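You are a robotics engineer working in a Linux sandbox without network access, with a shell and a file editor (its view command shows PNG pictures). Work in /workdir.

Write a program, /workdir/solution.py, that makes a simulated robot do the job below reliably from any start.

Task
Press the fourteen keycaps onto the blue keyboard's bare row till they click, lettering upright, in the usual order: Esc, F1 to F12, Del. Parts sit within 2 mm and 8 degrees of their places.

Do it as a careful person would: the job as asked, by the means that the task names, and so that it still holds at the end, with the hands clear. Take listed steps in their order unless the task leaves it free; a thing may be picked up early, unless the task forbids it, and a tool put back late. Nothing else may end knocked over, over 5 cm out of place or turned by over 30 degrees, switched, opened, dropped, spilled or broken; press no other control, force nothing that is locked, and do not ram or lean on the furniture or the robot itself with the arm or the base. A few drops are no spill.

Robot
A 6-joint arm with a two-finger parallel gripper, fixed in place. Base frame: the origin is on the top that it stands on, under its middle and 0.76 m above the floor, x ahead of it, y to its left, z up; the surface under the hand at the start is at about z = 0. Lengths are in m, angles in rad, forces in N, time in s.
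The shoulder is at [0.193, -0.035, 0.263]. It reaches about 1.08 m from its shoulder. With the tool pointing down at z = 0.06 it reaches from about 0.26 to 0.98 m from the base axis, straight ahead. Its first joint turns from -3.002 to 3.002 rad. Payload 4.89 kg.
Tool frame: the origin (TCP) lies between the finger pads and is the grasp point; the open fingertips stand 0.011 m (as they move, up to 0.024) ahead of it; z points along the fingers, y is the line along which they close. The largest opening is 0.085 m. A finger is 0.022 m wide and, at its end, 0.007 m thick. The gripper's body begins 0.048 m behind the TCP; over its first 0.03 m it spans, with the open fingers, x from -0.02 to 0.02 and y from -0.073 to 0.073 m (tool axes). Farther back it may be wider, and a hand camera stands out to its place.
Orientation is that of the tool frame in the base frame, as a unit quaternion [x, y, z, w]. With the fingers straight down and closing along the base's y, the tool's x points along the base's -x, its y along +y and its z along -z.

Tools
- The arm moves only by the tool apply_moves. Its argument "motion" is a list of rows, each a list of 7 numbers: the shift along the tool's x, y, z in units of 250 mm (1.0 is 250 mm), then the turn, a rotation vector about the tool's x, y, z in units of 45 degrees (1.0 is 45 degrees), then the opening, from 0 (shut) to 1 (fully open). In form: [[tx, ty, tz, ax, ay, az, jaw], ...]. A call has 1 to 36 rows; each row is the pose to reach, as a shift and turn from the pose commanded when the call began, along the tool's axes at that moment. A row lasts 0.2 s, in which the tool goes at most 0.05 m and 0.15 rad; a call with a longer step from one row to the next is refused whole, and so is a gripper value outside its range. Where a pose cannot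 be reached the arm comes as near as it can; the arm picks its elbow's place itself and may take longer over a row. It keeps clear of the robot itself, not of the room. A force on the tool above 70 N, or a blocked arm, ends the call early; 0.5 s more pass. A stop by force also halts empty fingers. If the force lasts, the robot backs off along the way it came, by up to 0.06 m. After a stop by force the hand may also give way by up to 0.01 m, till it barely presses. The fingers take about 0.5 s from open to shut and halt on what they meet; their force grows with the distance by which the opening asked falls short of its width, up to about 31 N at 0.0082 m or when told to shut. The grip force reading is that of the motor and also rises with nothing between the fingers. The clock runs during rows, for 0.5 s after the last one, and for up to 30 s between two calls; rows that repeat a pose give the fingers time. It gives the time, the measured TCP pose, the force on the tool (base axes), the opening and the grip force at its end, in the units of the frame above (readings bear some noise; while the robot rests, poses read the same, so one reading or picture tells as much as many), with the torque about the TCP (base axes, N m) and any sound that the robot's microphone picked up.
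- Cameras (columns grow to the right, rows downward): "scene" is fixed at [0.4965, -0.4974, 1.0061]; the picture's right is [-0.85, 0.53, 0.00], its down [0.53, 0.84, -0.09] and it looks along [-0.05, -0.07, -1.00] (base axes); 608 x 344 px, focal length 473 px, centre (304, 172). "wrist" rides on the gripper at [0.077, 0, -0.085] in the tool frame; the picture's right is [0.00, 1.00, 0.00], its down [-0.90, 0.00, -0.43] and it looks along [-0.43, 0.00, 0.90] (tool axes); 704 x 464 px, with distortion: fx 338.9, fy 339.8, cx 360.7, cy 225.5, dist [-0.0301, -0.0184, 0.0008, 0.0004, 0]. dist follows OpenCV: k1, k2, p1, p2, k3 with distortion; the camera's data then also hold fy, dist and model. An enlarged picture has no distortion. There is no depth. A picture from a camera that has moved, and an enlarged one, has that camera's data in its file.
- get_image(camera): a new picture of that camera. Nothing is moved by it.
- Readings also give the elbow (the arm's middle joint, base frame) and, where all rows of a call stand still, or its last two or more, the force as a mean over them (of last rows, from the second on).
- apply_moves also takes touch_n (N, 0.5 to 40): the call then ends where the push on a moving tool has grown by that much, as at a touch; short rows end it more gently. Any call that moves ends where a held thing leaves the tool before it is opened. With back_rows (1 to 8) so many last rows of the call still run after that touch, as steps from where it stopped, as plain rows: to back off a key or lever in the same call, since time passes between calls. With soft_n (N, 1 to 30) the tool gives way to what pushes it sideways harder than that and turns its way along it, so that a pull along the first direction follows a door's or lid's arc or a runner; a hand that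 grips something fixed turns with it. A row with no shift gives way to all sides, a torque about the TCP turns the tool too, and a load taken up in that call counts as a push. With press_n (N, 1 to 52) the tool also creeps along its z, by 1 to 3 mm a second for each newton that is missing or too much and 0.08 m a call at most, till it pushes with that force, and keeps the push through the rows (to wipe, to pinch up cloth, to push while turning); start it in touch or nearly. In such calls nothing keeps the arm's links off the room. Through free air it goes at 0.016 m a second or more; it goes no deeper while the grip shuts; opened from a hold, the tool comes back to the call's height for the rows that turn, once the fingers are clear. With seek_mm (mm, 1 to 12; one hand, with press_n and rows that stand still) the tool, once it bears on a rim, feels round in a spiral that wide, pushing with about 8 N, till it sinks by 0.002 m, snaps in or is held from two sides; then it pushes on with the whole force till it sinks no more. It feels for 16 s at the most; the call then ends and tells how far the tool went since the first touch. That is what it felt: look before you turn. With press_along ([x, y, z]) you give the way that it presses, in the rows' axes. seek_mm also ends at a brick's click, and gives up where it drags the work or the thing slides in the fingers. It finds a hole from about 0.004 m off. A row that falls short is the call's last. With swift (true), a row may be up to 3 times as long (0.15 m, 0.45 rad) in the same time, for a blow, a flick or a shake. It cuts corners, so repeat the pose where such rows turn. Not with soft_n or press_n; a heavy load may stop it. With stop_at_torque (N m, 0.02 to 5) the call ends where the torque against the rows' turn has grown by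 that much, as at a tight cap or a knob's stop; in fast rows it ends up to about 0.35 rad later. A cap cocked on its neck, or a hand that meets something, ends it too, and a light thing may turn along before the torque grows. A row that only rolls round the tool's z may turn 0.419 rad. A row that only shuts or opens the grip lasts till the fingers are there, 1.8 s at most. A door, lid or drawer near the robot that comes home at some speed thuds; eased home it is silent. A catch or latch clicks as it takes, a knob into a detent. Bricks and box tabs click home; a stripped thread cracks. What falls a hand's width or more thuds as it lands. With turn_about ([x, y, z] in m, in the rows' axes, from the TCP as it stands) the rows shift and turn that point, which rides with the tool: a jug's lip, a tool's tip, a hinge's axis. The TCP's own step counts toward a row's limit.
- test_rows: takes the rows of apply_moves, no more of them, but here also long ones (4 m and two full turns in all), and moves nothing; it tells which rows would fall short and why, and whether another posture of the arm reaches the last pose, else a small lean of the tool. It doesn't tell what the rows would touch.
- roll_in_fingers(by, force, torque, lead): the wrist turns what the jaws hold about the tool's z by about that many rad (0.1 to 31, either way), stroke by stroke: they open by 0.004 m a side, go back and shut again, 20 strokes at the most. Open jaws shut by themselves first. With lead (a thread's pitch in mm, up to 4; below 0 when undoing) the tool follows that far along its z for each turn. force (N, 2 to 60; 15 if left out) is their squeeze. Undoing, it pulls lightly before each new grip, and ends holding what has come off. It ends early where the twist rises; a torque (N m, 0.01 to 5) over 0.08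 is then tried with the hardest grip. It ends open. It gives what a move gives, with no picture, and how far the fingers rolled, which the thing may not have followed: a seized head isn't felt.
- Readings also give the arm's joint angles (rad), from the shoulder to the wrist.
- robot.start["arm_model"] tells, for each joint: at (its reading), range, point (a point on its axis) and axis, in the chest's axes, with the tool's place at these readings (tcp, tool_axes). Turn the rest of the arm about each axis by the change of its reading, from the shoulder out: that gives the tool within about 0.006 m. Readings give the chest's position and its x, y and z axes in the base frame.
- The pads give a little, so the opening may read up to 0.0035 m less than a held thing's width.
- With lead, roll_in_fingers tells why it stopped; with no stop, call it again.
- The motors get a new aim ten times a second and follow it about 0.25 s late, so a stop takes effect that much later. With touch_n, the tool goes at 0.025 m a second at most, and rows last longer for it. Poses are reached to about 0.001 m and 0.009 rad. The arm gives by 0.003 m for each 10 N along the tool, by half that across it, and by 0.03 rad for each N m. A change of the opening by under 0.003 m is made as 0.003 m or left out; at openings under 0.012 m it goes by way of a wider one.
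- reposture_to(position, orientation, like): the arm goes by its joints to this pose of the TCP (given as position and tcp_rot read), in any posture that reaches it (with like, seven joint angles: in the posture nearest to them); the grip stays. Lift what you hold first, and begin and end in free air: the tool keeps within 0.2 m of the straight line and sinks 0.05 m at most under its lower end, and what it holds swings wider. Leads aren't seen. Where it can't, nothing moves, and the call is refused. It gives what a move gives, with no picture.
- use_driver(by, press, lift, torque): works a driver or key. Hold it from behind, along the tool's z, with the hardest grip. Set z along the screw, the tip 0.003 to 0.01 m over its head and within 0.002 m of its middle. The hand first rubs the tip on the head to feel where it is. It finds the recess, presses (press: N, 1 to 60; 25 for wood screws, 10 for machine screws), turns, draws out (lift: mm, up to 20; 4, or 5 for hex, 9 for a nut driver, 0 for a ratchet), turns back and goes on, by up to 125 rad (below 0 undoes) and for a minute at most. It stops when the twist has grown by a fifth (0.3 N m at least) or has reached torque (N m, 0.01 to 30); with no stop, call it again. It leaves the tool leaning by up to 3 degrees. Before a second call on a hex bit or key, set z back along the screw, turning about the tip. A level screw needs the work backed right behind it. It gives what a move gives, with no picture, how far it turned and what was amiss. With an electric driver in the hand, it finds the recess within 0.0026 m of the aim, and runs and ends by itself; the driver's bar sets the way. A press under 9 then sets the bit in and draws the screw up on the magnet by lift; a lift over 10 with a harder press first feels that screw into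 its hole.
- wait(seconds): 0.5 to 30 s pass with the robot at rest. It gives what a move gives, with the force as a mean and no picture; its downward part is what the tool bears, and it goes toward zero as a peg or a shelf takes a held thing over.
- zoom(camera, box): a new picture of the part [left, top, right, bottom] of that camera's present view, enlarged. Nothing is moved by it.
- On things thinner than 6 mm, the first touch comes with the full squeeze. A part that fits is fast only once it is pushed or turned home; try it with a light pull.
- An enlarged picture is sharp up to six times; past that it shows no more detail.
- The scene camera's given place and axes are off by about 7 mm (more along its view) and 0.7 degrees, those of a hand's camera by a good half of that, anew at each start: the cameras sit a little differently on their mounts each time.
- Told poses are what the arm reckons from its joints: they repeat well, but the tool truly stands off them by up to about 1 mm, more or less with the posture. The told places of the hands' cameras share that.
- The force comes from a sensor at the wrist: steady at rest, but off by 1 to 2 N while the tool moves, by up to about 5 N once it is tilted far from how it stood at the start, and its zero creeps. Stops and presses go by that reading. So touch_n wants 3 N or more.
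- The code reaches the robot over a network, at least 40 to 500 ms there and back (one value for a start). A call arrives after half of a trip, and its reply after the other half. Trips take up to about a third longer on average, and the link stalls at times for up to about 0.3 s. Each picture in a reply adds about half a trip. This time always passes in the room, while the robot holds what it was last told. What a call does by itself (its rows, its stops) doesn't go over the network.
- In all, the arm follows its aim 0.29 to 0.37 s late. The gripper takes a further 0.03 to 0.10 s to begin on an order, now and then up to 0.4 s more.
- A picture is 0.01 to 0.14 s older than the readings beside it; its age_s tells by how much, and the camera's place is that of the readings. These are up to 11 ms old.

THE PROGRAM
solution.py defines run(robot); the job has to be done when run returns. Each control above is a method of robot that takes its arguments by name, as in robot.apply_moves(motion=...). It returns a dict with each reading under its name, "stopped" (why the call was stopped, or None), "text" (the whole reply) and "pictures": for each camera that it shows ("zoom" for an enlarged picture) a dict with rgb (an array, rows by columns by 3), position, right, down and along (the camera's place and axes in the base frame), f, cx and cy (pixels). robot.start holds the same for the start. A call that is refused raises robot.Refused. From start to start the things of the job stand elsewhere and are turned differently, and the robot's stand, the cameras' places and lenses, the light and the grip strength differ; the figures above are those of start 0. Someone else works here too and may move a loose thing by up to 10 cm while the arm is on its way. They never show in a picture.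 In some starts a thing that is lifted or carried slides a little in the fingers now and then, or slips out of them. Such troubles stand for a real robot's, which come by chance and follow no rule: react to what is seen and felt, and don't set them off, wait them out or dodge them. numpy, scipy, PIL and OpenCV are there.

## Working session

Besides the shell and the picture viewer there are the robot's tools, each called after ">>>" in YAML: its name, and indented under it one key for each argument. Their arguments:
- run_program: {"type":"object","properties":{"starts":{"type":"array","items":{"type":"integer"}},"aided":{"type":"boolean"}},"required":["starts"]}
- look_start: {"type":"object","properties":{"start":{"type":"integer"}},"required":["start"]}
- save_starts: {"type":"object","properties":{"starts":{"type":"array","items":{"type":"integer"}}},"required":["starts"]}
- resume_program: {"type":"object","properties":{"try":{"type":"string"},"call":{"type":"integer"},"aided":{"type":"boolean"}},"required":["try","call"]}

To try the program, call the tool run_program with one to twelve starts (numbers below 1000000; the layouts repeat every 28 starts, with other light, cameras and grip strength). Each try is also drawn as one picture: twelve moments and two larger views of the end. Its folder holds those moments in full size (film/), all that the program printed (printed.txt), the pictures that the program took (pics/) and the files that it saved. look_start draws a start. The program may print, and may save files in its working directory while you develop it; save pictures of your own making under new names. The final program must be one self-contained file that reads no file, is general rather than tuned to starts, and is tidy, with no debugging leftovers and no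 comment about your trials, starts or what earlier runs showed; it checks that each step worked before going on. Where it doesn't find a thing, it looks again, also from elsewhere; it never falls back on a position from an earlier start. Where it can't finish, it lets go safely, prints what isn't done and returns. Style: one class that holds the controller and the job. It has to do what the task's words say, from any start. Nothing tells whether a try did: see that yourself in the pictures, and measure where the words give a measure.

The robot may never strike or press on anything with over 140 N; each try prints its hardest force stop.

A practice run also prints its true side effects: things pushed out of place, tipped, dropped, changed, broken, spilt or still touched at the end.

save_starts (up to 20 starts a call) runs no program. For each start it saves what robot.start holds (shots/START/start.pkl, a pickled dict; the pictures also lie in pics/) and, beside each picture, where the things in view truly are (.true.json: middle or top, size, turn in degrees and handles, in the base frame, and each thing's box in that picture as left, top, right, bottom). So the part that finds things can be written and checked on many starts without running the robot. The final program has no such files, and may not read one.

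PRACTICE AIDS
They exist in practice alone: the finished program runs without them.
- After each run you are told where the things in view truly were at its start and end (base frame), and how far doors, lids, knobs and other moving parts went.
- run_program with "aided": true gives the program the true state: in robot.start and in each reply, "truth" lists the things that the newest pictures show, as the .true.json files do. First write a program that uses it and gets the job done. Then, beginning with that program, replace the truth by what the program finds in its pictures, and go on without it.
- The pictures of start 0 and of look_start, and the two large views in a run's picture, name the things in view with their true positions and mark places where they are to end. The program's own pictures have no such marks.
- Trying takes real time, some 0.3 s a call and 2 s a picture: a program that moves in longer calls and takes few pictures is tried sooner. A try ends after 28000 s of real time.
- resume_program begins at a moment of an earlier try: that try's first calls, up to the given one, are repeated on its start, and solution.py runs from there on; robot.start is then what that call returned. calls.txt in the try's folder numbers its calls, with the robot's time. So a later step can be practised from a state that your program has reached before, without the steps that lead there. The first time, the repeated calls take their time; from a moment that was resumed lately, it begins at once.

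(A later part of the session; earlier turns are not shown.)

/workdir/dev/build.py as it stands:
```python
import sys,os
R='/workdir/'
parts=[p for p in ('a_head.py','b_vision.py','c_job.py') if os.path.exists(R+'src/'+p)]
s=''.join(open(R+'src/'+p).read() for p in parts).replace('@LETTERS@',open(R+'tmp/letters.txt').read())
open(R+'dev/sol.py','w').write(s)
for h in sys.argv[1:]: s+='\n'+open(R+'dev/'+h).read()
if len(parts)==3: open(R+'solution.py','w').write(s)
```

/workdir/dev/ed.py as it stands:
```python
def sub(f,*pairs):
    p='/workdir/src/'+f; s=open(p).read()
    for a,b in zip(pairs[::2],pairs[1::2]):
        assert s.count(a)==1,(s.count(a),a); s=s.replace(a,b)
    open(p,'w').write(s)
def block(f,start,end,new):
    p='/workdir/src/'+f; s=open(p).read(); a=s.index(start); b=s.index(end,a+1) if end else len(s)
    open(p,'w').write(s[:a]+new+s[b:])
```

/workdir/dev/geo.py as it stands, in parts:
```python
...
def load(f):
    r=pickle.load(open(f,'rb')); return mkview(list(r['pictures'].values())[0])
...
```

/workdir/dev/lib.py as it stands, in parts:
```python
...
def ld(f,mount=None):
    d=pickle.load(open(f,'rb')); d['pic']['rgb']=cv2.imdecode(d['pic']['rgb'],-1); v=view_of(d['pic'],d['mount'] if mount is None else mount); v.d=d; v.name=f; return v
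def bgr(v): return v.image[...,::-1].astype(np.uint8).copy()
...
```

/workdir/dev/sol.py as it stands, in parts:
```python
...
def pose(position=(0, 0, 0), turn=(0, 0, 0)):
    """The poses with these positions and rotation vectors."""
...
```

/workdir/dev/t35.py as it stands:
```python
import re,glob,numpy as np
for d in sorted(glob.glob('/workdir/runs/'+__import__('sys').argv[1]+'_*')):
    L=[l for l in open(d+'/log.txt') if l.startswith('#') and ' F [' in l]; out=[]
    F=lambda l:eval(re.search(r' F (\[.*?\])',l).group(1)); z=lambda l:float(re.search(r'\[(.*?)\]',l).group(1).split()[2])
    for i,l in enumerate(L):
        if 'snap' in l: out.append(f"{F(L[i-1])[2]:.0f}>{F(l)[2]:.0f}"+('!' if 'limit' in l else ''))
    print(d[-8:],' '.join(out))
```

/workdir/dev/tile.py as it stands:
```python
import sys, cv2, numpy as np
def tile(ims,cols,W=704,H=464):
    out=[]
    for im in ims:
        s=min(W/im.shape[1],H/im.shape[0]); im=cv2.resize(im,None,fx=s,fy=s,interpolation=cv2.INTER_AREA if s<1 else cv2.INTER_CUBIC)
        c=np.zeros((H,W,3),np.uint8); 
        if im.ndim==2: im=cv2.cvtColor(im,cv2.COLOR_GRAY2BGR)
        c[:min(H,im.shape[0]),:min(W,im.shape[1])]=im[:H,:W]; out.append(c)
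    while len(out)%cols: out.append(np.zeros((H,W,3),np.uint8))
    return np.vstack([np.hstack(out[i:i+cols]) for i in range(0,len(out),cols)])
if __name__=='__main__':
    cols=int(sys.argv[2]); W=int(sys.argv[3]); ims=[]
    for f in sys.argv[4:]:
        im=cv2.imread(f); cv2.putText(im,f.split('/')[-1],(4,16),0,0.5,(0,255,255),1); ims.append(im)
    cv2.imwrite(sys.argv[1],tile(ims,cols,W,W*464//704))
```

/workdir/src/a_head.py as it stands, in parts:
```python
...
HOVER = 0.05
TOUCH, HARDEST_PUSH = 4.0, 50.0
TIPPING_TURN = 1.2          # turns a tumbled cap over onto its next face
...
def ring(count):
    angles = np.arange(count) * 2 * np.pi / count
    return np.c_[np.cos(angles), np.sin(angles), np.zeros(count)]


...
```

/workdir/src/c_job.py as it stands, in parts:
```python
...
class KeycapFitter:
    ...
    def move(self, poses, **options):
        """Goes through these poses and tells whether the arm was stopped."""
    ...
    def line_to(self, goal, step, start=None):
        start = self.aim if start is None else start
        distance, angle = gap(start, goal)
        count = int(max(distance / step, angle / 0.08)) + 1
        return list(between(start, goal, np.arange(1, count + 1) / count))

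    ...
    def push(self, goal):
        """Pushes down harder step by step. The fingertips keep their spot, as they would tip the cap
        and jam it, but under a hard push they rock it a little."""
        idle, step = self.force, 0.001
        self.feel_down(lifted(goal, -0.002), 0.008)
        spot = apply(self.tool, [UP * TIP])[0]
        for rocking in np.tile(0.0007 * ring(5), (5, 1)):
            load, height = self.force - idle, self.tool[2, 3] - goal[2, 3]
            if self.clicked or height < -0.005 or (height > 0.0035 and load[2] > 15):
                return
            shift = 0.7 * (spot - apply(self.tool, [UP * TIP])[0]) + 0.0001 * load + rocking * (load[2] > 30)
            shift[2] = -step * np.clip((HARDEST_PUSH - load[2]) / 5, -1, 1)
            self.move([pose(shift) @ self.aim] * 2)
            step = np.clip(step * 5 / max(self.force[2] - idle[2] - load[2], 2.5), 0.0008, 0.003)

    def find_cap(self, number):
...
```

```bash
cd /workdir/dev; cat > e2.py <<'E'
from ed import *
sub('c_job.py','''            self.move([pose(shift) @ self.aim] * 2)
            step = np.clip(step * 5 / max(self.force[2] - idle[2] - load[2], 2.5), 0.0008, 0.003)
''','''            deeper = pose(shift) @ self.aim
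            self.move(self.line_to(deeper, 0.0004) + [deeper])
            step = np.clip(step * 5 / max(self.force[2] - idle[2] - load[2], 2.5), 0.0008, 0.0025)
''','''"""Pushes down harder step by step. The fingertips''','''"""Creeps down, pushing harder step by step. The fingertips''')
E
python3 e2.py; grep -n -A2 'Creeps down' ../src/c_job.py; python3 build.py hook.py
```

```text
660:        """Creeps down, pushing harder step by step. The fingertips keep their spot, as they would tip the cap
661-        and jam it, but under a hard push they rock it a little."""
662-        idle, step = self.force, 0.001
```

>>> run_program:
  starts: [237,181,125,265,88]
  aided: true

```text
start 237: the program ran to its end; ended at 947 s after 549 calls; force stops 1, the hardest at 93 N; side effects: none; picture: runs/041_start237/film.png
truly, at the start (base frame, m): blue keyboard middle [0.329, -0.072, 0.017], turned 91.0 degrees; keycap middle [0.605, 0.177, 0.006], turned 167.0 degrees; keycap middle [0.508, 0.051, 0.01], turned 127.0 degrees; keycap middle [0.534, -0.182, 0.01], turned 177.0 degrees; keycap middle [0.609, -0.014, 0.006], turned -41.0 degrees; keycap middle [0.612, 0.094, 0.006], turned 85.0 degrees; keycap middle [0.502, -0.033, 0.006], turned 166.0 degrees; keycap middle [0.616, -0.115, 0.006], turned -146.0 degrees; keycap middle [0.319, -0.303, 0.006], turned -113.0 degrees; keycap middle [0.548, -0.078, 0.01], turned -73.0 degrees; keycap middle [0.612, -0.073, 0.006], turned 81.0 degrees; keycap middle [0.614, -0.188, 0.006], turned 71.0 degrees; keycap middle [0.352, 0.138, 0.006], turned -75.0 degrees; keycap middle [0.361, -0.276, 0.006], turned -19.0 degrees; keycap middle [0.474, 0.21, 0.006], turned 173.0 degrees; drying tray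 middle [0.508, 0.092, 0.004], turned 90.0 degrees
truly, at the end (base frame, m): blue keyboard middle [0.329, -0.073, 0.017], turned 91.0 degrees; keycap middle [0.279, -0.217, 0.03], turned 91.0 degrees; keycap middle [0.278, -0.189, 0.03], turned 93.0 degrees; keycap middle [0.277, -0.17, 0.03], turned 91.0 degrees; keycap middle [0.277, -0.15, 0.03], turned 96.0 degrees; keycap middle [0.276, -0.131, 0.03], turned 94.0 degrees; keycap middle [0.276, -0.103, 0.03], turned 92.0 degrees; keycap middle [0.275, -0.084, 0.03], turned 92.0 degrees; keycap middle [0.275, -0.065, 0.03], turned 92.0 degrees; keycap middle [0.274, -0.046, 0.03], turned 96.0 degrees; keycap middle [0.273, -0.017, 0.03], turned 92.0 degrees; keycap middle [0.273, 0.002, 0.03], turned 95.0 degrees; keycap middle [0.272, 0.021, 0.03], turned 91.0 degrees; keycap middle [0.272, 0.04, 0.03], turned 92.0 degrees; keycap middle [0.271, 0.069, 0.03], turned 92.0 degrees; drying tray middle [0.508, -0.152, 0.004], turned 90.0 degrees
truly, parts that move: warming plate dial turns from -90 (shut) to 90 (open) degrees: -90 at the start, -90 to -90 on the way, -90 at the end
F1: the fingers did not shut on it
All fourteen caps clicked into place.
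calls 549 time 946.6 cpu 24

start 181: the program ran to its end; ended at 889 s after 504 calls; force stops 1, the hardest at 84 N; side effects: none; picture: runs/041_start181/film.png
truly, at the start (base frame, m): blue keyboard middle [0.329, -0.072, 0.017], turned 91.0 degrees; keycap middle [0.605, 0.177, 0.006], turned 167.0 degrees; keycap middle [0.508, 0.051, 0.01], turned 127.0 degrees; keycap middle [0.534, -0.182, 0.01], turned 177.0 degrees; keycap middle [0.609, -0.014, 0.006], turned -41.0 degrees; keycap middle [0.612, 0.094, 0.006], turned 85.0 degrees; keycap middle [0.502, -0.033, 0.006], turned 166.0 degrees; keycap middle [0.616, -0.115, 0.006], turned -146.0 degrees; keycap middle [0.319, -0.303, 0.006], turned -113.0 degrees; keycap middle [0.548, -0.078, 0.01], turned -73.0 degrees; keycap middle [0.612, -0.073, 0.006], turned 81.0 degrees; keycap middle [0.614, -0.188, 0.006], turned 71.0 degrees; keycap middle [0.352, 0.138, 0.006], turned -75.0 degrees; keycap middle [0.361, -0.276, 0.006], turned -19.0 degrees; keycap middle [0.474, 0.21, 0.006], turned 173.0 degrees; drying tray middle [0.508, 0.092, 0.004], turned 90.0 degrees
truly, at the end (base frame, m): blue keyboard middle [0.329, -0.072, 0.017], turned 91.0 degrees; keycap middle [0.278, -0.216, 0.03], turned 91.0 degrees; keycap middle [0.277, -0.188, 0.03], turned 91.0 degrees; keycap middle [0.277, -0.169, 0.03], turned 91.0 degrees; keycap middle [0.276, -0.15, 0.03], turned 91.0 degrees; keycap middle [0.276, -0.131, 0.03], turned 91.0 degrees; keycap middle [0.275, -0.102, 0.03], turned 91.0 degrees; keycap middle [0.275, -0.083, 0.03], turned 91.0 degrees; keycap middle [0.274, -0.064, 0.03], turned 90.0 degrees; keycap middle [0.274, -0.045, 0.03], turned 91.0 degrees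; keycap middle [0.273, -0.016, 0.03], turned 91.0 degrees; keycap middle [0.273, 0.003, 0.03], turned 91.0 degrees; keycap middle [0.272, 0.022, 0.03], turned 91.0 degrees; keycap middle [0.272, 0.041, 0.03], turned 92.0 degrees; keycap middle [0.271, 0.069, 0.03], turned 92.0 degrees; drying tray middle [0.508, -0.152, 0.004], turned 90.0 degrees
Esc: the fingers did not shut on it
Esc: it does not lie where it was thought to
All fourteen caps clicked into place.
calls 504 time 889.1 cpu 23

start 125: the program ran to its end; ended at 813 s after 465 calls; force stops 0; side effects: none; picture: runs/041_start125/film.png
truly, at the start (base frame, m): blue keyboard middle [0.329, -0.072, 0.017], turned 91.0 degrees; keycap middle [0.605, 0.177, 0.006], turned 167.0 degrees; keycap middle [0.508, 0.051, 0.01], turned 127.0 degrees; keycap middle [0.534, -0.182, 0.01], turned 177.0 degrees; keycap middle [0.609, -0.014, 0.006], turned -41.0 degrees; keycap middle [0.612, 0.094, 0.006], turned 85.0 degrees; keycap middle [0.502, -0.033, 0.006], turned 166.0 degrees; keycap middle [0.616, -0.115, 0.006], turned -146.0 degrees; keycap middle [0.319, -0.303, 0.006], turned -113.0 degrees; keycap middle [0.548, -0.078, 0.01], turned -73.0 degrees; keycap middle [0.612, -0.073, 0.006], turned 81.0 degrees; keycap middle [0.614, -0.188, 0.006], turned 71.0 degrees; keycap middle [0.352, 0.138, 0.006], turned -75.0 degrees; keycap middle [0.361, -0.276, 0.006], turned -19.0 degrees; keycap middle [0.474, 0.21, 0.006], turned 173.0 degrees; drying tray middle [0.508, -0.152, 0.004], turned 90.0 degrees
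truly, at the end (base frame, m): blue keyboard middle [0.329, -0.072, 0.017], turned 91.0 degrees; keycap middle [0.278, -0.217, 0.03], turned 91.0 degrees; keycap middle [0.278, -0.188, 0.03], turned 92.0 degrees; keycap middle [0.277, -0.169, 0.03], turned 91.0 degrees; keycap middle [0.277, -0.15, 0.03], turned 91.0 degrees; keycap middle [0.276, -0.131, 0.03], turned 91.0 degrees; keycap middle [0.276, -0.102, 0.03], turned 91.0 degrees; keycap middle [0.275, -0.083, 0.03], turned 91.0 degrees; keycap middle [0.275, -0.064, 0.03], turned 92.0 degrees; keycap middle [0.274, -0.045, 0.03], turned 91.0 degrees; keycap middle [0.273, -0.017, 0.03], turned 91.0 degrees; keycap middle [0.273, 0.002, 0.03], turned 91.0 degrees; keycap middle [0.273, 0.021, 0.03], turned 91.0 degrees; keycap middle [0.272, 0.04, 0.03], turned 92.0 degrees; keycap middle [0.271, 0.069, 0.03], turned 92.0 degrees; drying tray middle [0.508, -0.152, 0.004], turned 90.0 degrees
F3: the fingers did not shut on it
F3: it does not lie where it was thought to
All fourteen caps clicked into place.
calls 465 time 812.7 cpu 19

start 265: the program ran to its end; ended at 818 s after 464 calls; force stops 0; side effects: none; picture: runs/041_start265/film.png
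truly, at the start (base frame, m): blue keyboard middle [0.329, -0.072, 0.017], turned 91.0 degrees; keycap middle [0.605, 0.177, 0.006], turned 167.0 degrees; keycap middle [0.508, 0.051, 0.01], turned 127.0 degrees; keycap middle [0.534, -0.182, 0.01], turned 177.0 degrees; keycap middle [0.609, -0.014, 0.006], turned -41.0 degrees; keycap middle [0.612, 0.094, 0.006], turned 85.0 degrees; keycap middle [0.502, -0.033, 0.006], turned 166.0 degrees; keycap middle [0.616, -0.115, 0.006], turned -146.0 degrees; keycap middle [0.319, -0.303, 0.006], turned -113.0 degrees; keycap middle [0.548, -0.078, 0.01], turned -73.0 degrees; keycap middle [0.612, -0.073, 0.006], turned 81.0 degrees; keycap middle [0.614, -0.188, 0.006], turned 71.0 degrees; keycap middle [0.352, 0.138, 0.006], turned -75.0 degrees; keycap middle [0.361, -0.276, 0.006], turned -19.0 degrees; keycap middle [0.474, 0.21, 0.006], turned 173.0 degrees; drying tray middle [0.508, 0.092, 0.004], turned 90.0 degrees
truly, at the end (base frame, m): blue keyboard middle [0.329, -0.072, 0.017], turned 91.0 degrees; keycap middle [0.278, -0.216, 0.03], turned 91.0 degrees; keycap middle [0.277, -0.188, 0.03], turned 91.0 degrees; keycap middle [0.277, -0.169, 0.03], turned 88.0 degrees; keycap middle [0.276, -0.15, 0.03], turned 91.0 degrees; keycap middle [0.276, -0.131, 0.03], turned 90.0 degrees; keycap middle [0.275, -0.102, 0.03], turned 92.0 degrees; keycap middle [0.275, -0.083, 0.03], turned 91.0 degrees; keycap middle [0.274, -0.064, 0.03], turned 91.0 degrees; keycap middle [0.274, -0.045, 0.03], turned 91.0 degrees; keycap middle [0.273, -0.016, 0.03], turned 91.0 degrees; keycap middle [0.273, 0.003, 0.03], turned 91.0 degrees; keycap middle [0.272, 0.022, 0.03], turned 92.0 degrees; keycap middle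 [0.272, 0.041, 0.03], turned 92.0 degrees; keycap middle [0.271, 0.069, 0.03], turned 93.0 degrees; drying tray middle [0.508, -0.152, 0.004], turned 90.0 degrees
All fourteen caps clicked into place.
calls 464 time 817.9 cpu 19

start 88: the program ran to its end; ended at 738 s after 453 calls; force stops 0; side effects: none; picture: runs/041_start88/film.png
truly, at the start (base frame, m): blue keyboard middle [0.347, -0.023, 0.017], turned 90.0 degrees; keycap middle [0.484, 0.024, 0.01], turned -156.0 degrees; keycap middle [0.532, 0.024, 0.01], turned 174.0 degrees; keycap middle [0.536, -0.078, 0.01], turned 7.0 degrees; keycap middle [0.607, -0.156, 0.006], turned 101.0 degrees; keycap middle [0.602, 0.164, 0.006], turned -105.0 degrees; keycap middle [0.414, 0.191, 0.006], turned 65.0 degrees; keycap middle [0.612, -0.261, 0.006], turned 57.0 degrees; keycap middle [0.248, -0.216, 0.006], turned 16.0 degrees; keycap middle [0.523, 0.07, 0.01], turned -37.0 degrees; keycap middle [0.635, 0.016, 0.006], turned 53.0 degrees; keycap middle [0.561, -0.303, 0.006], turned -37.0 degrees; keycap middle [0.62, -0.075, 0.006], turned -49.0 degrees; keycap middle [0.422, -0.215, 0.006], turned 154.0 degrees; keycap middle [0.479, -0.063, 0.01], turned -150.0 degrees; drying tray middle [0.508, 0.092, 0.004], turned 90.0 degrees
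truly, at the end (base frame, m): blue keyboard middle [0.347, -0.023, 0.017], turned 90.0 degrees; keycap middle [0.293, -0.166, 0.03], turned 90.0 degrees; keycap middle [0.293, -0.137, 0.03], turned 90.0 degrees; keycap middle [0.293, -0.118, 0.03], turned 89.0 degrees; keycap middle [0.293, -0.099, 0.03], turned 90.0 degrees; keycap middle [0.293, -0.08, 0.03], turned 90.0 degrees; keycap middle [0.293, -0.052, 0.03], turned 90.0 degrees; keycap middle [0.293, -0.033, 0.03], turned 90.0 degrees; keycap middle [0.293, -0.013, 0.03], turned 90.0 degrees; keycap middle [0.293, 0.006, 0.03], turned 89.0 degrees; keycap middle [0.293, 0.034, 0.03], turned 90.0 degrees; keycap middle [0.293, 0.053, 0.03], turned 90.0 degrees; keycap middle [0.293, 0.072, 0.03], turned 90.0 degrees; keycap middle [0.293, 0.091, 0.03], turned 88.0 degrees; keycap middle [0.293, 0.12, 0.03], turned 90.0 degrees; drying tray middle [0.508, -0.152, 0.004], turned 90.0 degrees
truly, parts that move: warming plate dial turns from -90 (shut) to 90 (open) degrees: -90 at the start, -90 to -90 on the way, -90 at the end
All fourteen caps clicked into place.
calls 453 time 738.3 cpu 16
```

```bash
cd /workdir/dev; python3 t35.py 041; cd ../runs; for s in 237 181; do grep -B10 'passed its limit' 041_start$s/log.txt | cut -c1-150; echo; done
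```

```text
start125 0>0 24>31 14>16 25>28 20>21 21>28 14>20 15>20 20>28 13>20 18>26 15>17 18>24 13>18
start181 -0>-1 29>36 27>30 49>6! 13>16 30>37 26>32 26>33 8>14 7>14 14>19 8>15 18>26 15>22
start237 10>10 39>46 51>3! 31>38 35>39 29>36 40>43 7>15 8>14 18>28 34>38 9>15 13>20 9>14
start265 3>2 0>-3 31>33 38>42 14>21 19>27 15>19 7>16 10>13 8>16 30>30 25>32 12>19 6>13
_start88 32>39 27>29 28>35 12>18 12>17 39>40 19>27 14>19 10>18 8>15 14>19 32>43 14>18 20>24
#148 t237 fit/press/push 4 [ 276.1 -167.8   62.8] F [0.2, 0.1, 2.6] w 0.0 24.4  
#149 t240 fit/press/push 6 [ 276.8 -168.1   62.4] F [-0.7, 0.9, 9.5] w 0.0 24.0  
#150 t241 fit/press/push 5 [ 276.7 -168.    62.1] F [-1.7, -0.6, 12.2] w 0.0 23.7  
#151 t244 fit/press/push 8 [ 276.4 -168.6   61.4] F [-0.5, -1.3, 16.2] w 0.0 23.0  
#152 t246 fit/press/push 8 [ 276.2 -168.4   61.2] F [0.8, -1.4, 26.5] w 0.0 23.8  
#153 t248 fit/press/push 5 [ 276.2 -168.4   61.1] F [0.8, -0.8, 30.1] w 0.0 23.7  
#154 t250 fit/press/push 7 [ 276.4 -167.7   60.9] F [-0.1, -3.2, 33.0] w 0.0 23.9  
#155 t253 fit/press/push 8 [ 276.  -167.8   60.8] F [1.6, -0.3, 44.0] w 0.0 24.2  
#156 t254 fit/press/push 5 [ 276.  -167.9   60.8] F [2.1, 0.6, 47.6] w 0.0 23.8  
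#157 t256 fit/press/push 3 [ 276.  -168.    60.7] F [1.6, 1.0, 51.2] w 0.0 24.6  
#158 t257 fit/press/push 5 [ 276.  -167.4   61.4] F [0.8, 0.3, 3.1] w 0.0 24.1 snap stopped in row 3: the force on the tool passed its limit at 93 N (

#179 t292 fit/press/push 4 [ 276.  -148.9   63. ] F [-0.6, 0.6, 2.9] w 0.0 22.8  
#180 t294 fit/press/push 7 [ 276.2 -148.9   62.7] F [-0.3, 0.8, 9.7] w 0.0 23.1  
#181 t296 fit/press/push 5 [ 276.1 -149.4   62.2] F [-0.1, 0.1, 11.4] w 0.0 23.2  
#182 t298 fit/press/push 8 [ 276.3 -150.1   61.4] F [-2.0, -0.4, 20.4] w 0.0 22.5  
#183 t300 fit/press/push 6 [ 276.2 -149.9   61.3] F [-1.1, -1.5, 23.1] w 0.0 23.1  
#184 t303 fit/press/push 8 [ 276.2 -149.8   61.2] F [-1.8, -0.4, 31.1] w 0.0 22.6  
#185 t305 fit/press/push 7 [ 276.  -149.    61.2] F [-0.8, -0.5, 37.5] w 0.0 23.1  
#186 t307 fit/press/push 5 [ 275.9 -148.9   61.2] F [-0.2, -1.9, 40.3] w 0.0 22.9  
#187 t309 fit/press/push 7 [ 275.8 -149.    61.1] F [-0.5, -0.6, 48.1] w 0.0 22.5  
#188 t310 fit/press/push 3 [ 275.9 -149.2   61.1] F [-1.2, 0.9, 48.8] w 0.0 23.1  
#189 t312 fit/press/push 4 [ 276.1 -148.8   61.4] F [-1.5, 1.8, 5.7] w 0.0 22.6 snap stopped in row 4: the force on the tool passed its limit at 84 N 
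```

```bash
cd /workdir/dev; cat > e2.py <<'E'
from ed import *
sub('c_job.py','''        """Creeps down, pushing harder step by step. The fingertips keep their spot, as they would tip the cap
        and jam it, but under a hard push they rock it a little."""
''','''        """Creeps down, pushing harder step by step. The fingertips keep their spot, as they would tip
        the cap and jam it, but under a firm push they rock it a little before they push harder still."""
''','''        for rocking in np.tile(0.0007 * ring(5), (5, 1)):
''','''        for limit, rocking in zip(np.linspace(FIRM_PUSH + 3, HARDEST_PUSH, 35), itertools.cycle(0.0007 * ring(5))):
''','''+ 0.0001 * load + rocking * (load[2] > 30)''','''+ 0.0001 * load + rocking * (load[2] > FIRM_PUSH)''',
'np.clip((HARDEST_PUSH - load[2]) / 5, -1, 1)','np.clip((limit - load[2]) / 5, -1, 1)')
sub('a_head.py','TOUCH, HARDEST_PUSH = 4.0, 50.0','TOUCH, FIRM_PUSH, HARDEST_PUSH = 4.0, 30.0, 50.0')
E
python3 e2.py; python3 build.py hook.py; awk 'length>120{print FILENAME": "FNR}' ../src/*.py; sed -n '/    def push/,/    def find_cap/p' ../src/c_job.py
```

```text
    def push(self, goal):
        """Creeps down, pushing harder step by step. The fingertips keep their spot, as they would tip
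        the cap and jam it, but under a firm push they rock it a little before they push harder still."""
        idle, step = self.force, 0.001
        self.feel_down(lifted(goal, -0.002), 0.008)
        spot = apply(self.tool, [UP * TIP])[0]
        for limit, rocking in zip(np.linspace(FIRM_PUSH + 3, HARDEST_PUSH, 35), itertools.cycle(0.0007 * ring(5))):
            load, height = self.force - idle, self.tool[2, 3] - goal[2, 3]
            if self.clicked or height < -0.005 or (height > 0.0035 and load[2] > 15):
                return
            shift = 0.7 * (spot - apply(self.tool, [UP * TIP])[0]) + 0.0001 * load + rocking * (load[2] > FIRM_PUSH)
            shift[2] = -step * np.clip((limit - load[2]) / 5, -1, 1)
            deeper = pose(shift) @ self.aim
            self.move(self.line_to(deeper, 0.0004) + [deeper])
            step = np.clip(step * 5 / max(self.force[2] - idle[2] - load[2], 2.5), 0.0008, 0.0025)

    def find_cap(self, number):
```

>>> run_program:
  starts: [237,181,97,158]
  aided: true

```text
start 237: the program ran to its end; ended at 867 s after 501 calls; force stops 0; side effects: none; picture: runs/042_start237/film.png
truly, at the start (base frame, m): blue keyboard middle [0.329, -0.072, 0.017], turned 91.0 degrees; keycap middle [0.605, 0.177, 0.006], turned 167.0 degrees; keycap middle [0.508, 0.051, 0.01], turned 127.0 degrees; keycap middle [0.534, -0.182, 0.01], turned 177.0 degrees; keycap middle [0.609, -0.014, 0.006], turned -41.0 degrees; keycap middle [0.612, 0.094, 0.006], turned 85.0 degrees; keycap middle [0.502, -0.033, 0.006], turned 166.0 degrees; keycap middle [0.616, -0.115, 0.006], turned -146.0 degrees; keycap middle [0.319, -0.303, 0.006], turned -113.0 degrees; keycap middle [0.548, -0.078, 0.01], turned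 -73.0 degrees; keycap middle [0.612, -0.073, 0.006], turned 81.0 degrees; keycap middle [0.614, -0.188, 0.006], turned 71.0 degrees; keycap middle [0.352, 0.138, 0.006], turned -75.0 degrees; keycap middle [0.361, -0.276, 0.006], turned -19.0 degrees; keycap middle [0.474, 0.21, 0.006], turned 173.0 degrees; drying tray middle [0.508, 0.092, 0.004], turned 90.0 degrees
truly, at the end (base frame, m): blue keyboard middle [0.329, -0.072, 0.017], turned 91.0 degrees; keycap middle [0.605, 0.177, 0.006], turned 167.0 degrees; keycap middle [0.278, -0.188, 0.03], turned 92.0 degrees; keycap middle [0.277, -0.169, 0.03], turned 92.0 degrees; keycap middle [0.601, 0.041, 0.006], turned -41.0 degrees; keycap middle [0.276, -0.131, 0.03], turned 91.0 degrees; keycap middle [0.276, -0.102, 0.03], turned 92.0 degrees; keycap middle [0.275, -0.083, 0.03], turned 92.0 degrees; keycap middle [0.275, -0.064, 0.03], turned 91.0 degrees; keycap middle [0.274, -0.045, 0.03], turned 91.0 degrees; keycap middle [0.273, -0.017, 0.03], turned 91.0 degrees; keycap middle [0.273, 0.002, 0.03], turned 91.0 degrees; keycap middle [0.273, 0.021, 0.03], turned 92.0 degrees; keycap middle [0.272, 0.041, 0.03], turned 92.0 degrees; keycap middle [0.271, 0.069, 0.03], turned 93.0 degrees; drying tray middle [0.508, -0.152, 0.004], turned 90.0 degrees
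truly, parts that move: warming plate dial turns from -90 (shut) to 90 (open) degrees: -90 at the start, -90 to -90 on the way, -90 at the end
Esc: there is no room or reach to grip it
Esc: there is no room or reach to grip it
Esc: there is no room or reach to grip it
Esc: there is no room or reach to grip it
Esc: there is no room or reach to grip it
Esc: there is no room or reach to grip it
F3: the fingers did not shut on it
F3: it does not lie where it was thought to
F3: there is no room or reach to grip it
F3: there is no room or reach to grip it
F3: there is no room or reach to grip it
F3: there is no room or reach to grip it
Esc: there is no room or reach to grip it
Esc: there is no room or reach to grip it
Esc: there is no room or reach to grip it
Esc: there is no room or reach to grip it
Esc: there is no room or reach to grip it
Esc: there is no room or reach to grip it
F3: there is no room or reach to grip it
F3: there is no room or reach to grip it
F3: there is no room or reach to grip it
F3: there is no room or reach to grip it
F3: there is no room or reach to grip it
F3: there is no room or reach to grip it
Not fitted: Esc, F3
calls 501 time 867.1 cpu 24

start 181: the program ran to its end; ended at 829 s after 485 calls; force stops 0; side effects: none; picture: runs/042_start181/film.png
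truly, at the start (base frame, m): blue keyboard middle [0.329, -0.072, 0.017], turned 91.0 degrees; keycap middle [0.605, 0.177, 0.006], turned 167.0 degrees; keycap middle [0.508, 0.051, 0.01], turned 127.0 degrees; keycap middle [0.534, -0.182, 0.01], turned 177.0 degrees; keycap middle [0.609, -0.014, 0.006], turned -41.0 degrees; keycap middle [0.612, 0.094, 0.006], turned 85.0 degrees; keycap middle [0.502, -0.033, 0.006], turned 166.0 degrees; keycap middle [0.616, -0.115, 0.006], turned -146.0 degrees; keycap middle [0.319, -0.303, 0.006], turned -113.0 degrees; keycap middle [0.548, -0.078, 0.01], turned -73.0 degrees; keycap middle [0.612, -0.073, 0.006], turned 81.0 degrees; keycap middle [0.614, -0.188, 0.006], turned 71.0 degrees; keycap middle [0.352, 0.138, 0.006], turned -75.0 degrees; keycap middle [0.361, -0.276, 0.006], turned -19.0 degrees; keycap middle [0.474, 0.21, 0.006], turned 173.0 degrees; drying tray middle [0.508, 0.092, 0.004], turned 90.0 degrees
truly, at the end (base frame, m): blue keyboard middle [0.329, -0.072, 0.017], turned 91.0 degrees; keycap middle [0.278, -0.216, 0.03], turned 92.0 degrees; keycap middle [0.277, -0.188, 0.03], turned 91.0 degrees; keycap middle [0.277, -0.169, 0.03], turned 91.0 degrees; keycap middle [0.276, -0.15, 0.03], turned 92.0 degrees; keycap middle [0.276, -0.131, 0.03], turned 91.0 degrees; keycap middle [0.275, -0.102, 0.03], turned 91.0 degrees; keycap middle [0.275, -0.083, 0.03], turned 91.0 degrees; keycap middle [0.274, -0.064, 0.03], turned 91.0 degrees; keycap middle [0.274, -0.045, 0.03], turned 91.0 degrees; keycap middle [0.273, -0.016, 0.03], turned 89.0 degrees; keycap middle [0.273, 0.003, 0.03], turned 91.0 degrees; keycap middle [0.272, 0.022, 0.03], turned 92.0 degrees; keycap middle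 [0.272, 0.041, 0.03], turned 92.0 degrees; keycap middle [0.271, 0.069, 0.03], turned 89.0 degrees; drying tray middle [0.508, -0.152, 0.004], turned 90.0 degrees
All fourteen caps clicked into place.
calls 485 time 829.2 cpu 19

start 97: the program ran to its end; ended at 872 s after 501 calls; force stops 0; side effects: none; picture: runs/042_start97/film.png
truly, at the start (base frame, m): blue keyboard middle [0.329, -0.072, 0.017], turned 91.0 degrees; keycap middle [0.605, 0.177, 0.006], turned 167.0 degrees; keycap middle [0.508, 0.051, 0.01], turned 127.0 degrees; keycap middle [0.534, -0.182, 0.01], turned 177.0 degrees; keycap middle [0.609, -0.014, 0.006], turned -41.0 degrees; keycap middle [0.612, 0.094, 0.006], turned 85.0 degrees; keycap middle [0.502, -0.033, 0.006], turned 166.0 degrees; keycap middle [0.616, -0.115, 0.006], turned -146.0 degrees; keycap middle [0.319, -0.303, 0.006], turned -113.0 degrees; keycap middle [0.548, -0.078, 0.01], turned -73.0 degrees; keycap middle [0.612, -0.073, 0.006], turned 81.0 degrees; keycap middle [0.614, -0.188, 0.006], turned 71.0 degrees; keycap middle [0.352, 0.138, 0.006], turned -75.0 degrees; keycap middle [0.361, -0.276, 0.006], turned -19.0 degrees; keycap middle [0.474, 0.21, 0.006], turned 173.0 degrees; cracked phone middle [0.312, 0.325, 0.024], turned 174.0 degrees
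truly, at the end (base frame, m): blue keyboard middle [0.329, -0.072, 0.017], turned 91.0 degrees; keycap middle [0.278, -0.217, 0.03], turned 91.0 degrees; keycap middle [0.278, -0.188, 0.03], turned 91.0 degrees; keycap middle [0.277, -0.169, 0.03], turned 93.0 degrees; keycap middle [0.277, -0.15, 0.03], turned 92.0 degrees; keycap middle [0.276, -0.131, 0.03], turned 91.0 degrees; keycap middle [0.276, -0.102, 0.03], turned 92.0 degrees; keycap middle [0.275, -0.083, 0.03], turned 91.0 degrees; keycap middle [0.275, -0.064, 0.03], turned 91.0 degrees; keycap middle [0.274, -0.045, 0.03], turned 91.0 degrees; keycap middle [0.273, -0.017, 0.03], turned 91.0 degrees; keycap middle [0.273, 0.002, 0.03], turned 91.0 degrees; keycap middle [0.272, 0.021, 0.03], turned 91.0 degrees; keycap middle [0.272, 0.04, 0.03], turned 92.0 degrees; keycap middle [0.271, 0.069, 0.03], turned 92.0 degrees; drying tray middle [0.508, -0.152, 0.004], turned 90.0 degrees
F9: it did not stay on its switch
All fourteen caps clicked into place.
calls 501 time 871.5 cpu 19

start 158: the program ran to its end; ended at 843 s after 474 calls; force stops 0; side effects: none; picture: runs/042_start158/film.png
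truly, at the start (base frame, m): blue keyboard middle [0.335, -0.021, 0.017], turned 93.0 degrees; keycap middle [0.385, 0.19, 0.006], turned 115.0 degrees; keycap middle [0.524, -0.101, 0.01], turned 162.0 degrees; keycap middle [0.615, -0.248, 0.006], turned 43.0 degrees; keycap middle [0.576, -0.028, 0.006], turned 175.0 degrees; keycap middle [0.611, -0.063, 0.006], turned 53.0 degrees; keycap middle [0.554, 0.024, 0.01], turned 131.0 degrees; keycap middle [0.516, 0.022, 0.01], turned 85.0 degrees; keycap middle [0.525, 0.096, 0.01], turned -132.0 degrees; keycap middle [0.607, 0.182, 0.006], turned 178.0 degrees; keycap middle [0.316, -0.247, 0.006], turned 94.0 degrees; keycap middle [0.501, -0.314, 0.006], turned 167.0 degrees; keycap middle [0.603, 0.061, 0.006], turned 3.0 degrees; keycap middle [0.612, 0.125, 0.006], turned 30.0 degrees; keycap middle [0.606, -0.14, 0.006], turned -63.0 degrees; cleaning swab middle [0.365, 0.488, 0.024], turned 93.0 degrees
truly, at the end (base frame, m): blue keyboard middle [0.335, -0.021, 0.017], turned 93.0 degrees; keycap middle [0.289, -0.167, 0.03], turned 93.0 degrees; keycap middle [0.287, -0.138, 0.03], turned 94.0 degrees; keycap middle [0.286, -0.119, 0.03], turned 93.0 degrees; keycap middle [0.285, -0.1, 0.03], turned 93.0 degrees; keycap middle [0.284, -0.081, 0.03], turned 93.0 degrees; keycap middle [0.282, -0.052, 0.03], turned 93.0 degrees; keycap middle [0.281, -0.033, 0.03], turned 93.0 degrees; keycap middle [0.28, -0.014, 0.03], turned 93.0 degrees; keycap middle [0.279, 0.005, 0.03], turned 93.0 degrees; keycap middle [0.277, 0.033, 0.03], turned 94.0 degrees; keycap middle [0.276, 0.052, 0.03], turned 94.0 degrees; keycap middle [0.275, 0.071, 0.03], turned 94.0 degrees; keycap middle [0.274, 0.09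, 0.03], turned 94.0 degrees; keycap middle [0.272, 0.119, 0.03], turned 93.0 degrees; drying tray middle [0.508, 0.092, 0.004], turned 90.0 degrees
All fourteen caps clicked into place.
calls 474 time 842.7 cpu 23
```

```bash
cd /workdir/dev; python3 t35.py 042; cd ../runs; grep -hE '^  desk|^  survey' 042_start237/log.txt | cut -c1-220; grep -E '^  read' 042_start237/log.txt | head -24 | cut -c1-170; grep -B5 -m1 'no room' 042_start237/log.txt | cut -c1-170; cd ../dev; python3 - <<'E'
from lib import *
im=cv2.imread('/workdir/runs/042_start237/relief.png'); c=im[450:950,560:1160]
fs=sorted(glob.glob('/workdir/runs/042_start237/v*_get_.pkl')); v=ld(fs[1])
cv2.imwrite('o.png',np.hstack([c,cv2.resize(bgr(v),(758,500))]))
E
```

```text
start158 23>30 13>20 32>32 13>19 10>12 14>23 8>15 19>23 9>12 10>11 14>19 7>13 12>19 34>34
start181 5>1 -0>-7 33>40 38>36 22>21 42>36 26>28 17>26 9>11 22>26 14>20 9>15 30>33 18>28
start237 39>38 40>42 35>42 29>33 33>35 6>15 12>19 23>26 27>33 9>16 14>21 10>16
_start97 10>11 27>28 30>37 14>19 35>34 18>23 18>25 18>27 8>16 17>25 15>20 8>14 18>27 10>14
  desk True 0.0 [-231.93  648.07 -339.    225.85] cam [556.3 -85.8 399.6]
  desk True 0.2 [-232.35  647.65 -344.37  224.87] cam [554.78 -90.87 403.73]
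  survey [-1, 1, 2, 3, 4, 5, 6, 7, 8, 9, 10, 11, 12, 13] tones [ -0.     0.61 107.22] bounds [-232.35  647.65 -344.37  224.87] mapped [ -16.4   648.91 -345.4   226.51]
  read [350.08 137.47   9.11] F11 0.990 [351.22 136.71   1.67] [ -0.01  -0.01 -74.79] ERR [-0.78 -1.29  1.67] [-0.   -0.01  0.21] tilt 0
  read [105.64   1.01   9.11] None
  read [500.8  -31.25   9.11] F5 0.997 [501.1  -32.45   2.49] [  0.     0.   166.47] ERR [-0.9   0.55  2.49] [ 0.   -0.    0.47] tilt 0
  read [ 319.38 -300.21    9.11] F7 0.994 [ 319.06 -302.08    1.4 ] [   0.01    0.01 -112.58] ERR [0.06 0.92 1.4 ] [-0.    0.01  0.42] tilt 0
  read [550.48 -75.7    9.11] F8 0.993 [548.17 -77.19   4.52] [  0.01  -0.01 -73.07] ERR [0.17 0.81 0.52] [ 0.01  0.   -0.07] tilt 0
  read [613.98 -71.29   9.11] F9 0.996 [611.03 -72.21   1.65] [ 0.    0.   80.94] ERR [-0.97  0.79  1.65] [ 0.    0.   -0.06] tilt 0
  read [ 615.94 -112.22    9.11] F6 0.995 [ 615.48 -114.15    1.61] [  -0.      0.01 -146.02] ERR [-0.52  0.85  1.61] [-0.   -0.   -0.02] tilt 0
  read [ 534.84 -181.07    9.11] F2 0.996 [ 534.13 -181.59    4.43] [ -0.01   0.   176.75] ERR [0.13 0.41 0.43] [ 0.    0.01 -0.25] tilt 0
  read [ 360.71 -273.51    9.11] F12 0.992 [ 360.32 -275.35    1.6 ] [  0.01  -0.   -19.16] ERR [-0.68  0.65  1.6 ] [ 0.01  0.   -0.16] tilt 0
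  read [110.4    4.44   9.11] TUMBLED 0.763 [126.    17.81  14.09] [ 132.2    11.57 -111.83] ERR [-226.   -120.19   14.09] [ 80.24  73.52 -67.88] tilt 0
  read [110.57  -2.47   9.11] TUMBLED 0.758 [122.94 -14.7   10.09] [-132.2    11.57  111.83] ERR [-229.06 -152.7    10.09] [ 95.7   60.97 -80.96] tilt 0
  read [472.99 211.47   9.11] Del 0.998 [472.85 209.32   2.84] [ -0.     0.   173.48] ERR [-1.15 -0.68  2.84] [0.   0.   0.48] tilt 0
  read [507.99  51.5    9.11] F1 0.997 [507.55  51.19   4.63] [ -0.    -0.   126.53] ERR [-0.45  0.19  0.63] [-0.    0.   -0.47] tilt 0
  read [ 615.17 -186.14    9.11] F10 0.992 [ 613.8  -186.84    1.65] [ 0.01 -0.   71.24] ERR [-0.2   1.16  1.65] [ 0.01 -0.01  0.24] tilt 0
  read [608.71 -14.19   9.11] F3 0.996 [608.09 -14.06   1.14] [ -0.     0.   -41.02] ERR [-0.91 -0.06  1.14] [-0.    0.   -0.02] tilt 0
  read [612.07  93.73   9.11] F4 0.997 [611.64  93.91   0.53] [-0.   0.  85.3] ERR [-0.36 -0.09  0.53] [0.  0.  0.3] tilt 0
  read [507.55  51.19  10.43] F1 0.998 [507.61  50.19   4.86] [ -0.     0.   126.57] ERR [-0.39 -0.81  0.86] [ 0.    0.   -0.43] tilt 0
  read [ 277.59 -188.76   30.87] F1 0.997 [ 277.44 -188.53   25.23] [-0.    0.   91.73] ERR [-0.56 -0.53  0.23] [-0.    0.   -0.27] tilt 0
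  read [ 534.13 -181.59   10.23] F2 0.998 [ 533.69 -181.97    5.02] [ -0.    -0.   176.87] ERR [-0.31  0.03  1.02] [-0.    0.   -0.13] tilt 0
  read [ 276.61 -169.3    31.51] F2 0.998 [ 276.83 -169.13   25.64] [-0.    0.   91.86] ERR [-0.17 -0.13  0.64] [-0.    0.   -0.14] tilt 0
  read [608.09 -14.06   6.94] F3 0.997 [607.39 -14.17   0.91] [  0.   0. -41.] ERR [-1.61 -0.17  0.91] [-0.  0. -0.] tilt 0
  read [607.39 -14.17   6.71] None
  read [611.64  93.91   6.33] F4 0.997 [611.55  92.48   0.73] [-0.  -0.  85.3] ERR [-0.45 -1.52  0.73] [-0.  -0.   0.3] tilt 0
  read [ 275.98 -131.41   32.44] F4 0.997 [ 276.07 -131.11   24.98] [-0.   -0.   91.15] ERR [ 0.07 -0.11 -0.02] [-0.    0.    0.15] tilt 0
#59 t97 survey/look_at/travel 4 [594.3 118.3 168.1] F [-1.0, -0.5, 1.5] w 0.0276 0.1  
#60 get_image survey/look_at/picture
#61 zoom read_all/read/close_up
  read [612.07  93.73   9.11] F4 0.997 [611.64  93.91   0.53] [-0.   0.  85.3] ERR [-0.36 -0.09  0.53] [0.  0.  0.3] tilt 0
  survey [-1, 1, 2, 3, 4, 5, 6, 7, 8, 9, 10, 11, 12, 13] tones [ -0.     0.61 107.22] bounds [-232.35  647.65 -344.37  224.87] mapped [ -16.4   648.91 -345.4   226.51]
!! Esc: there is no room or reach to grip it
```

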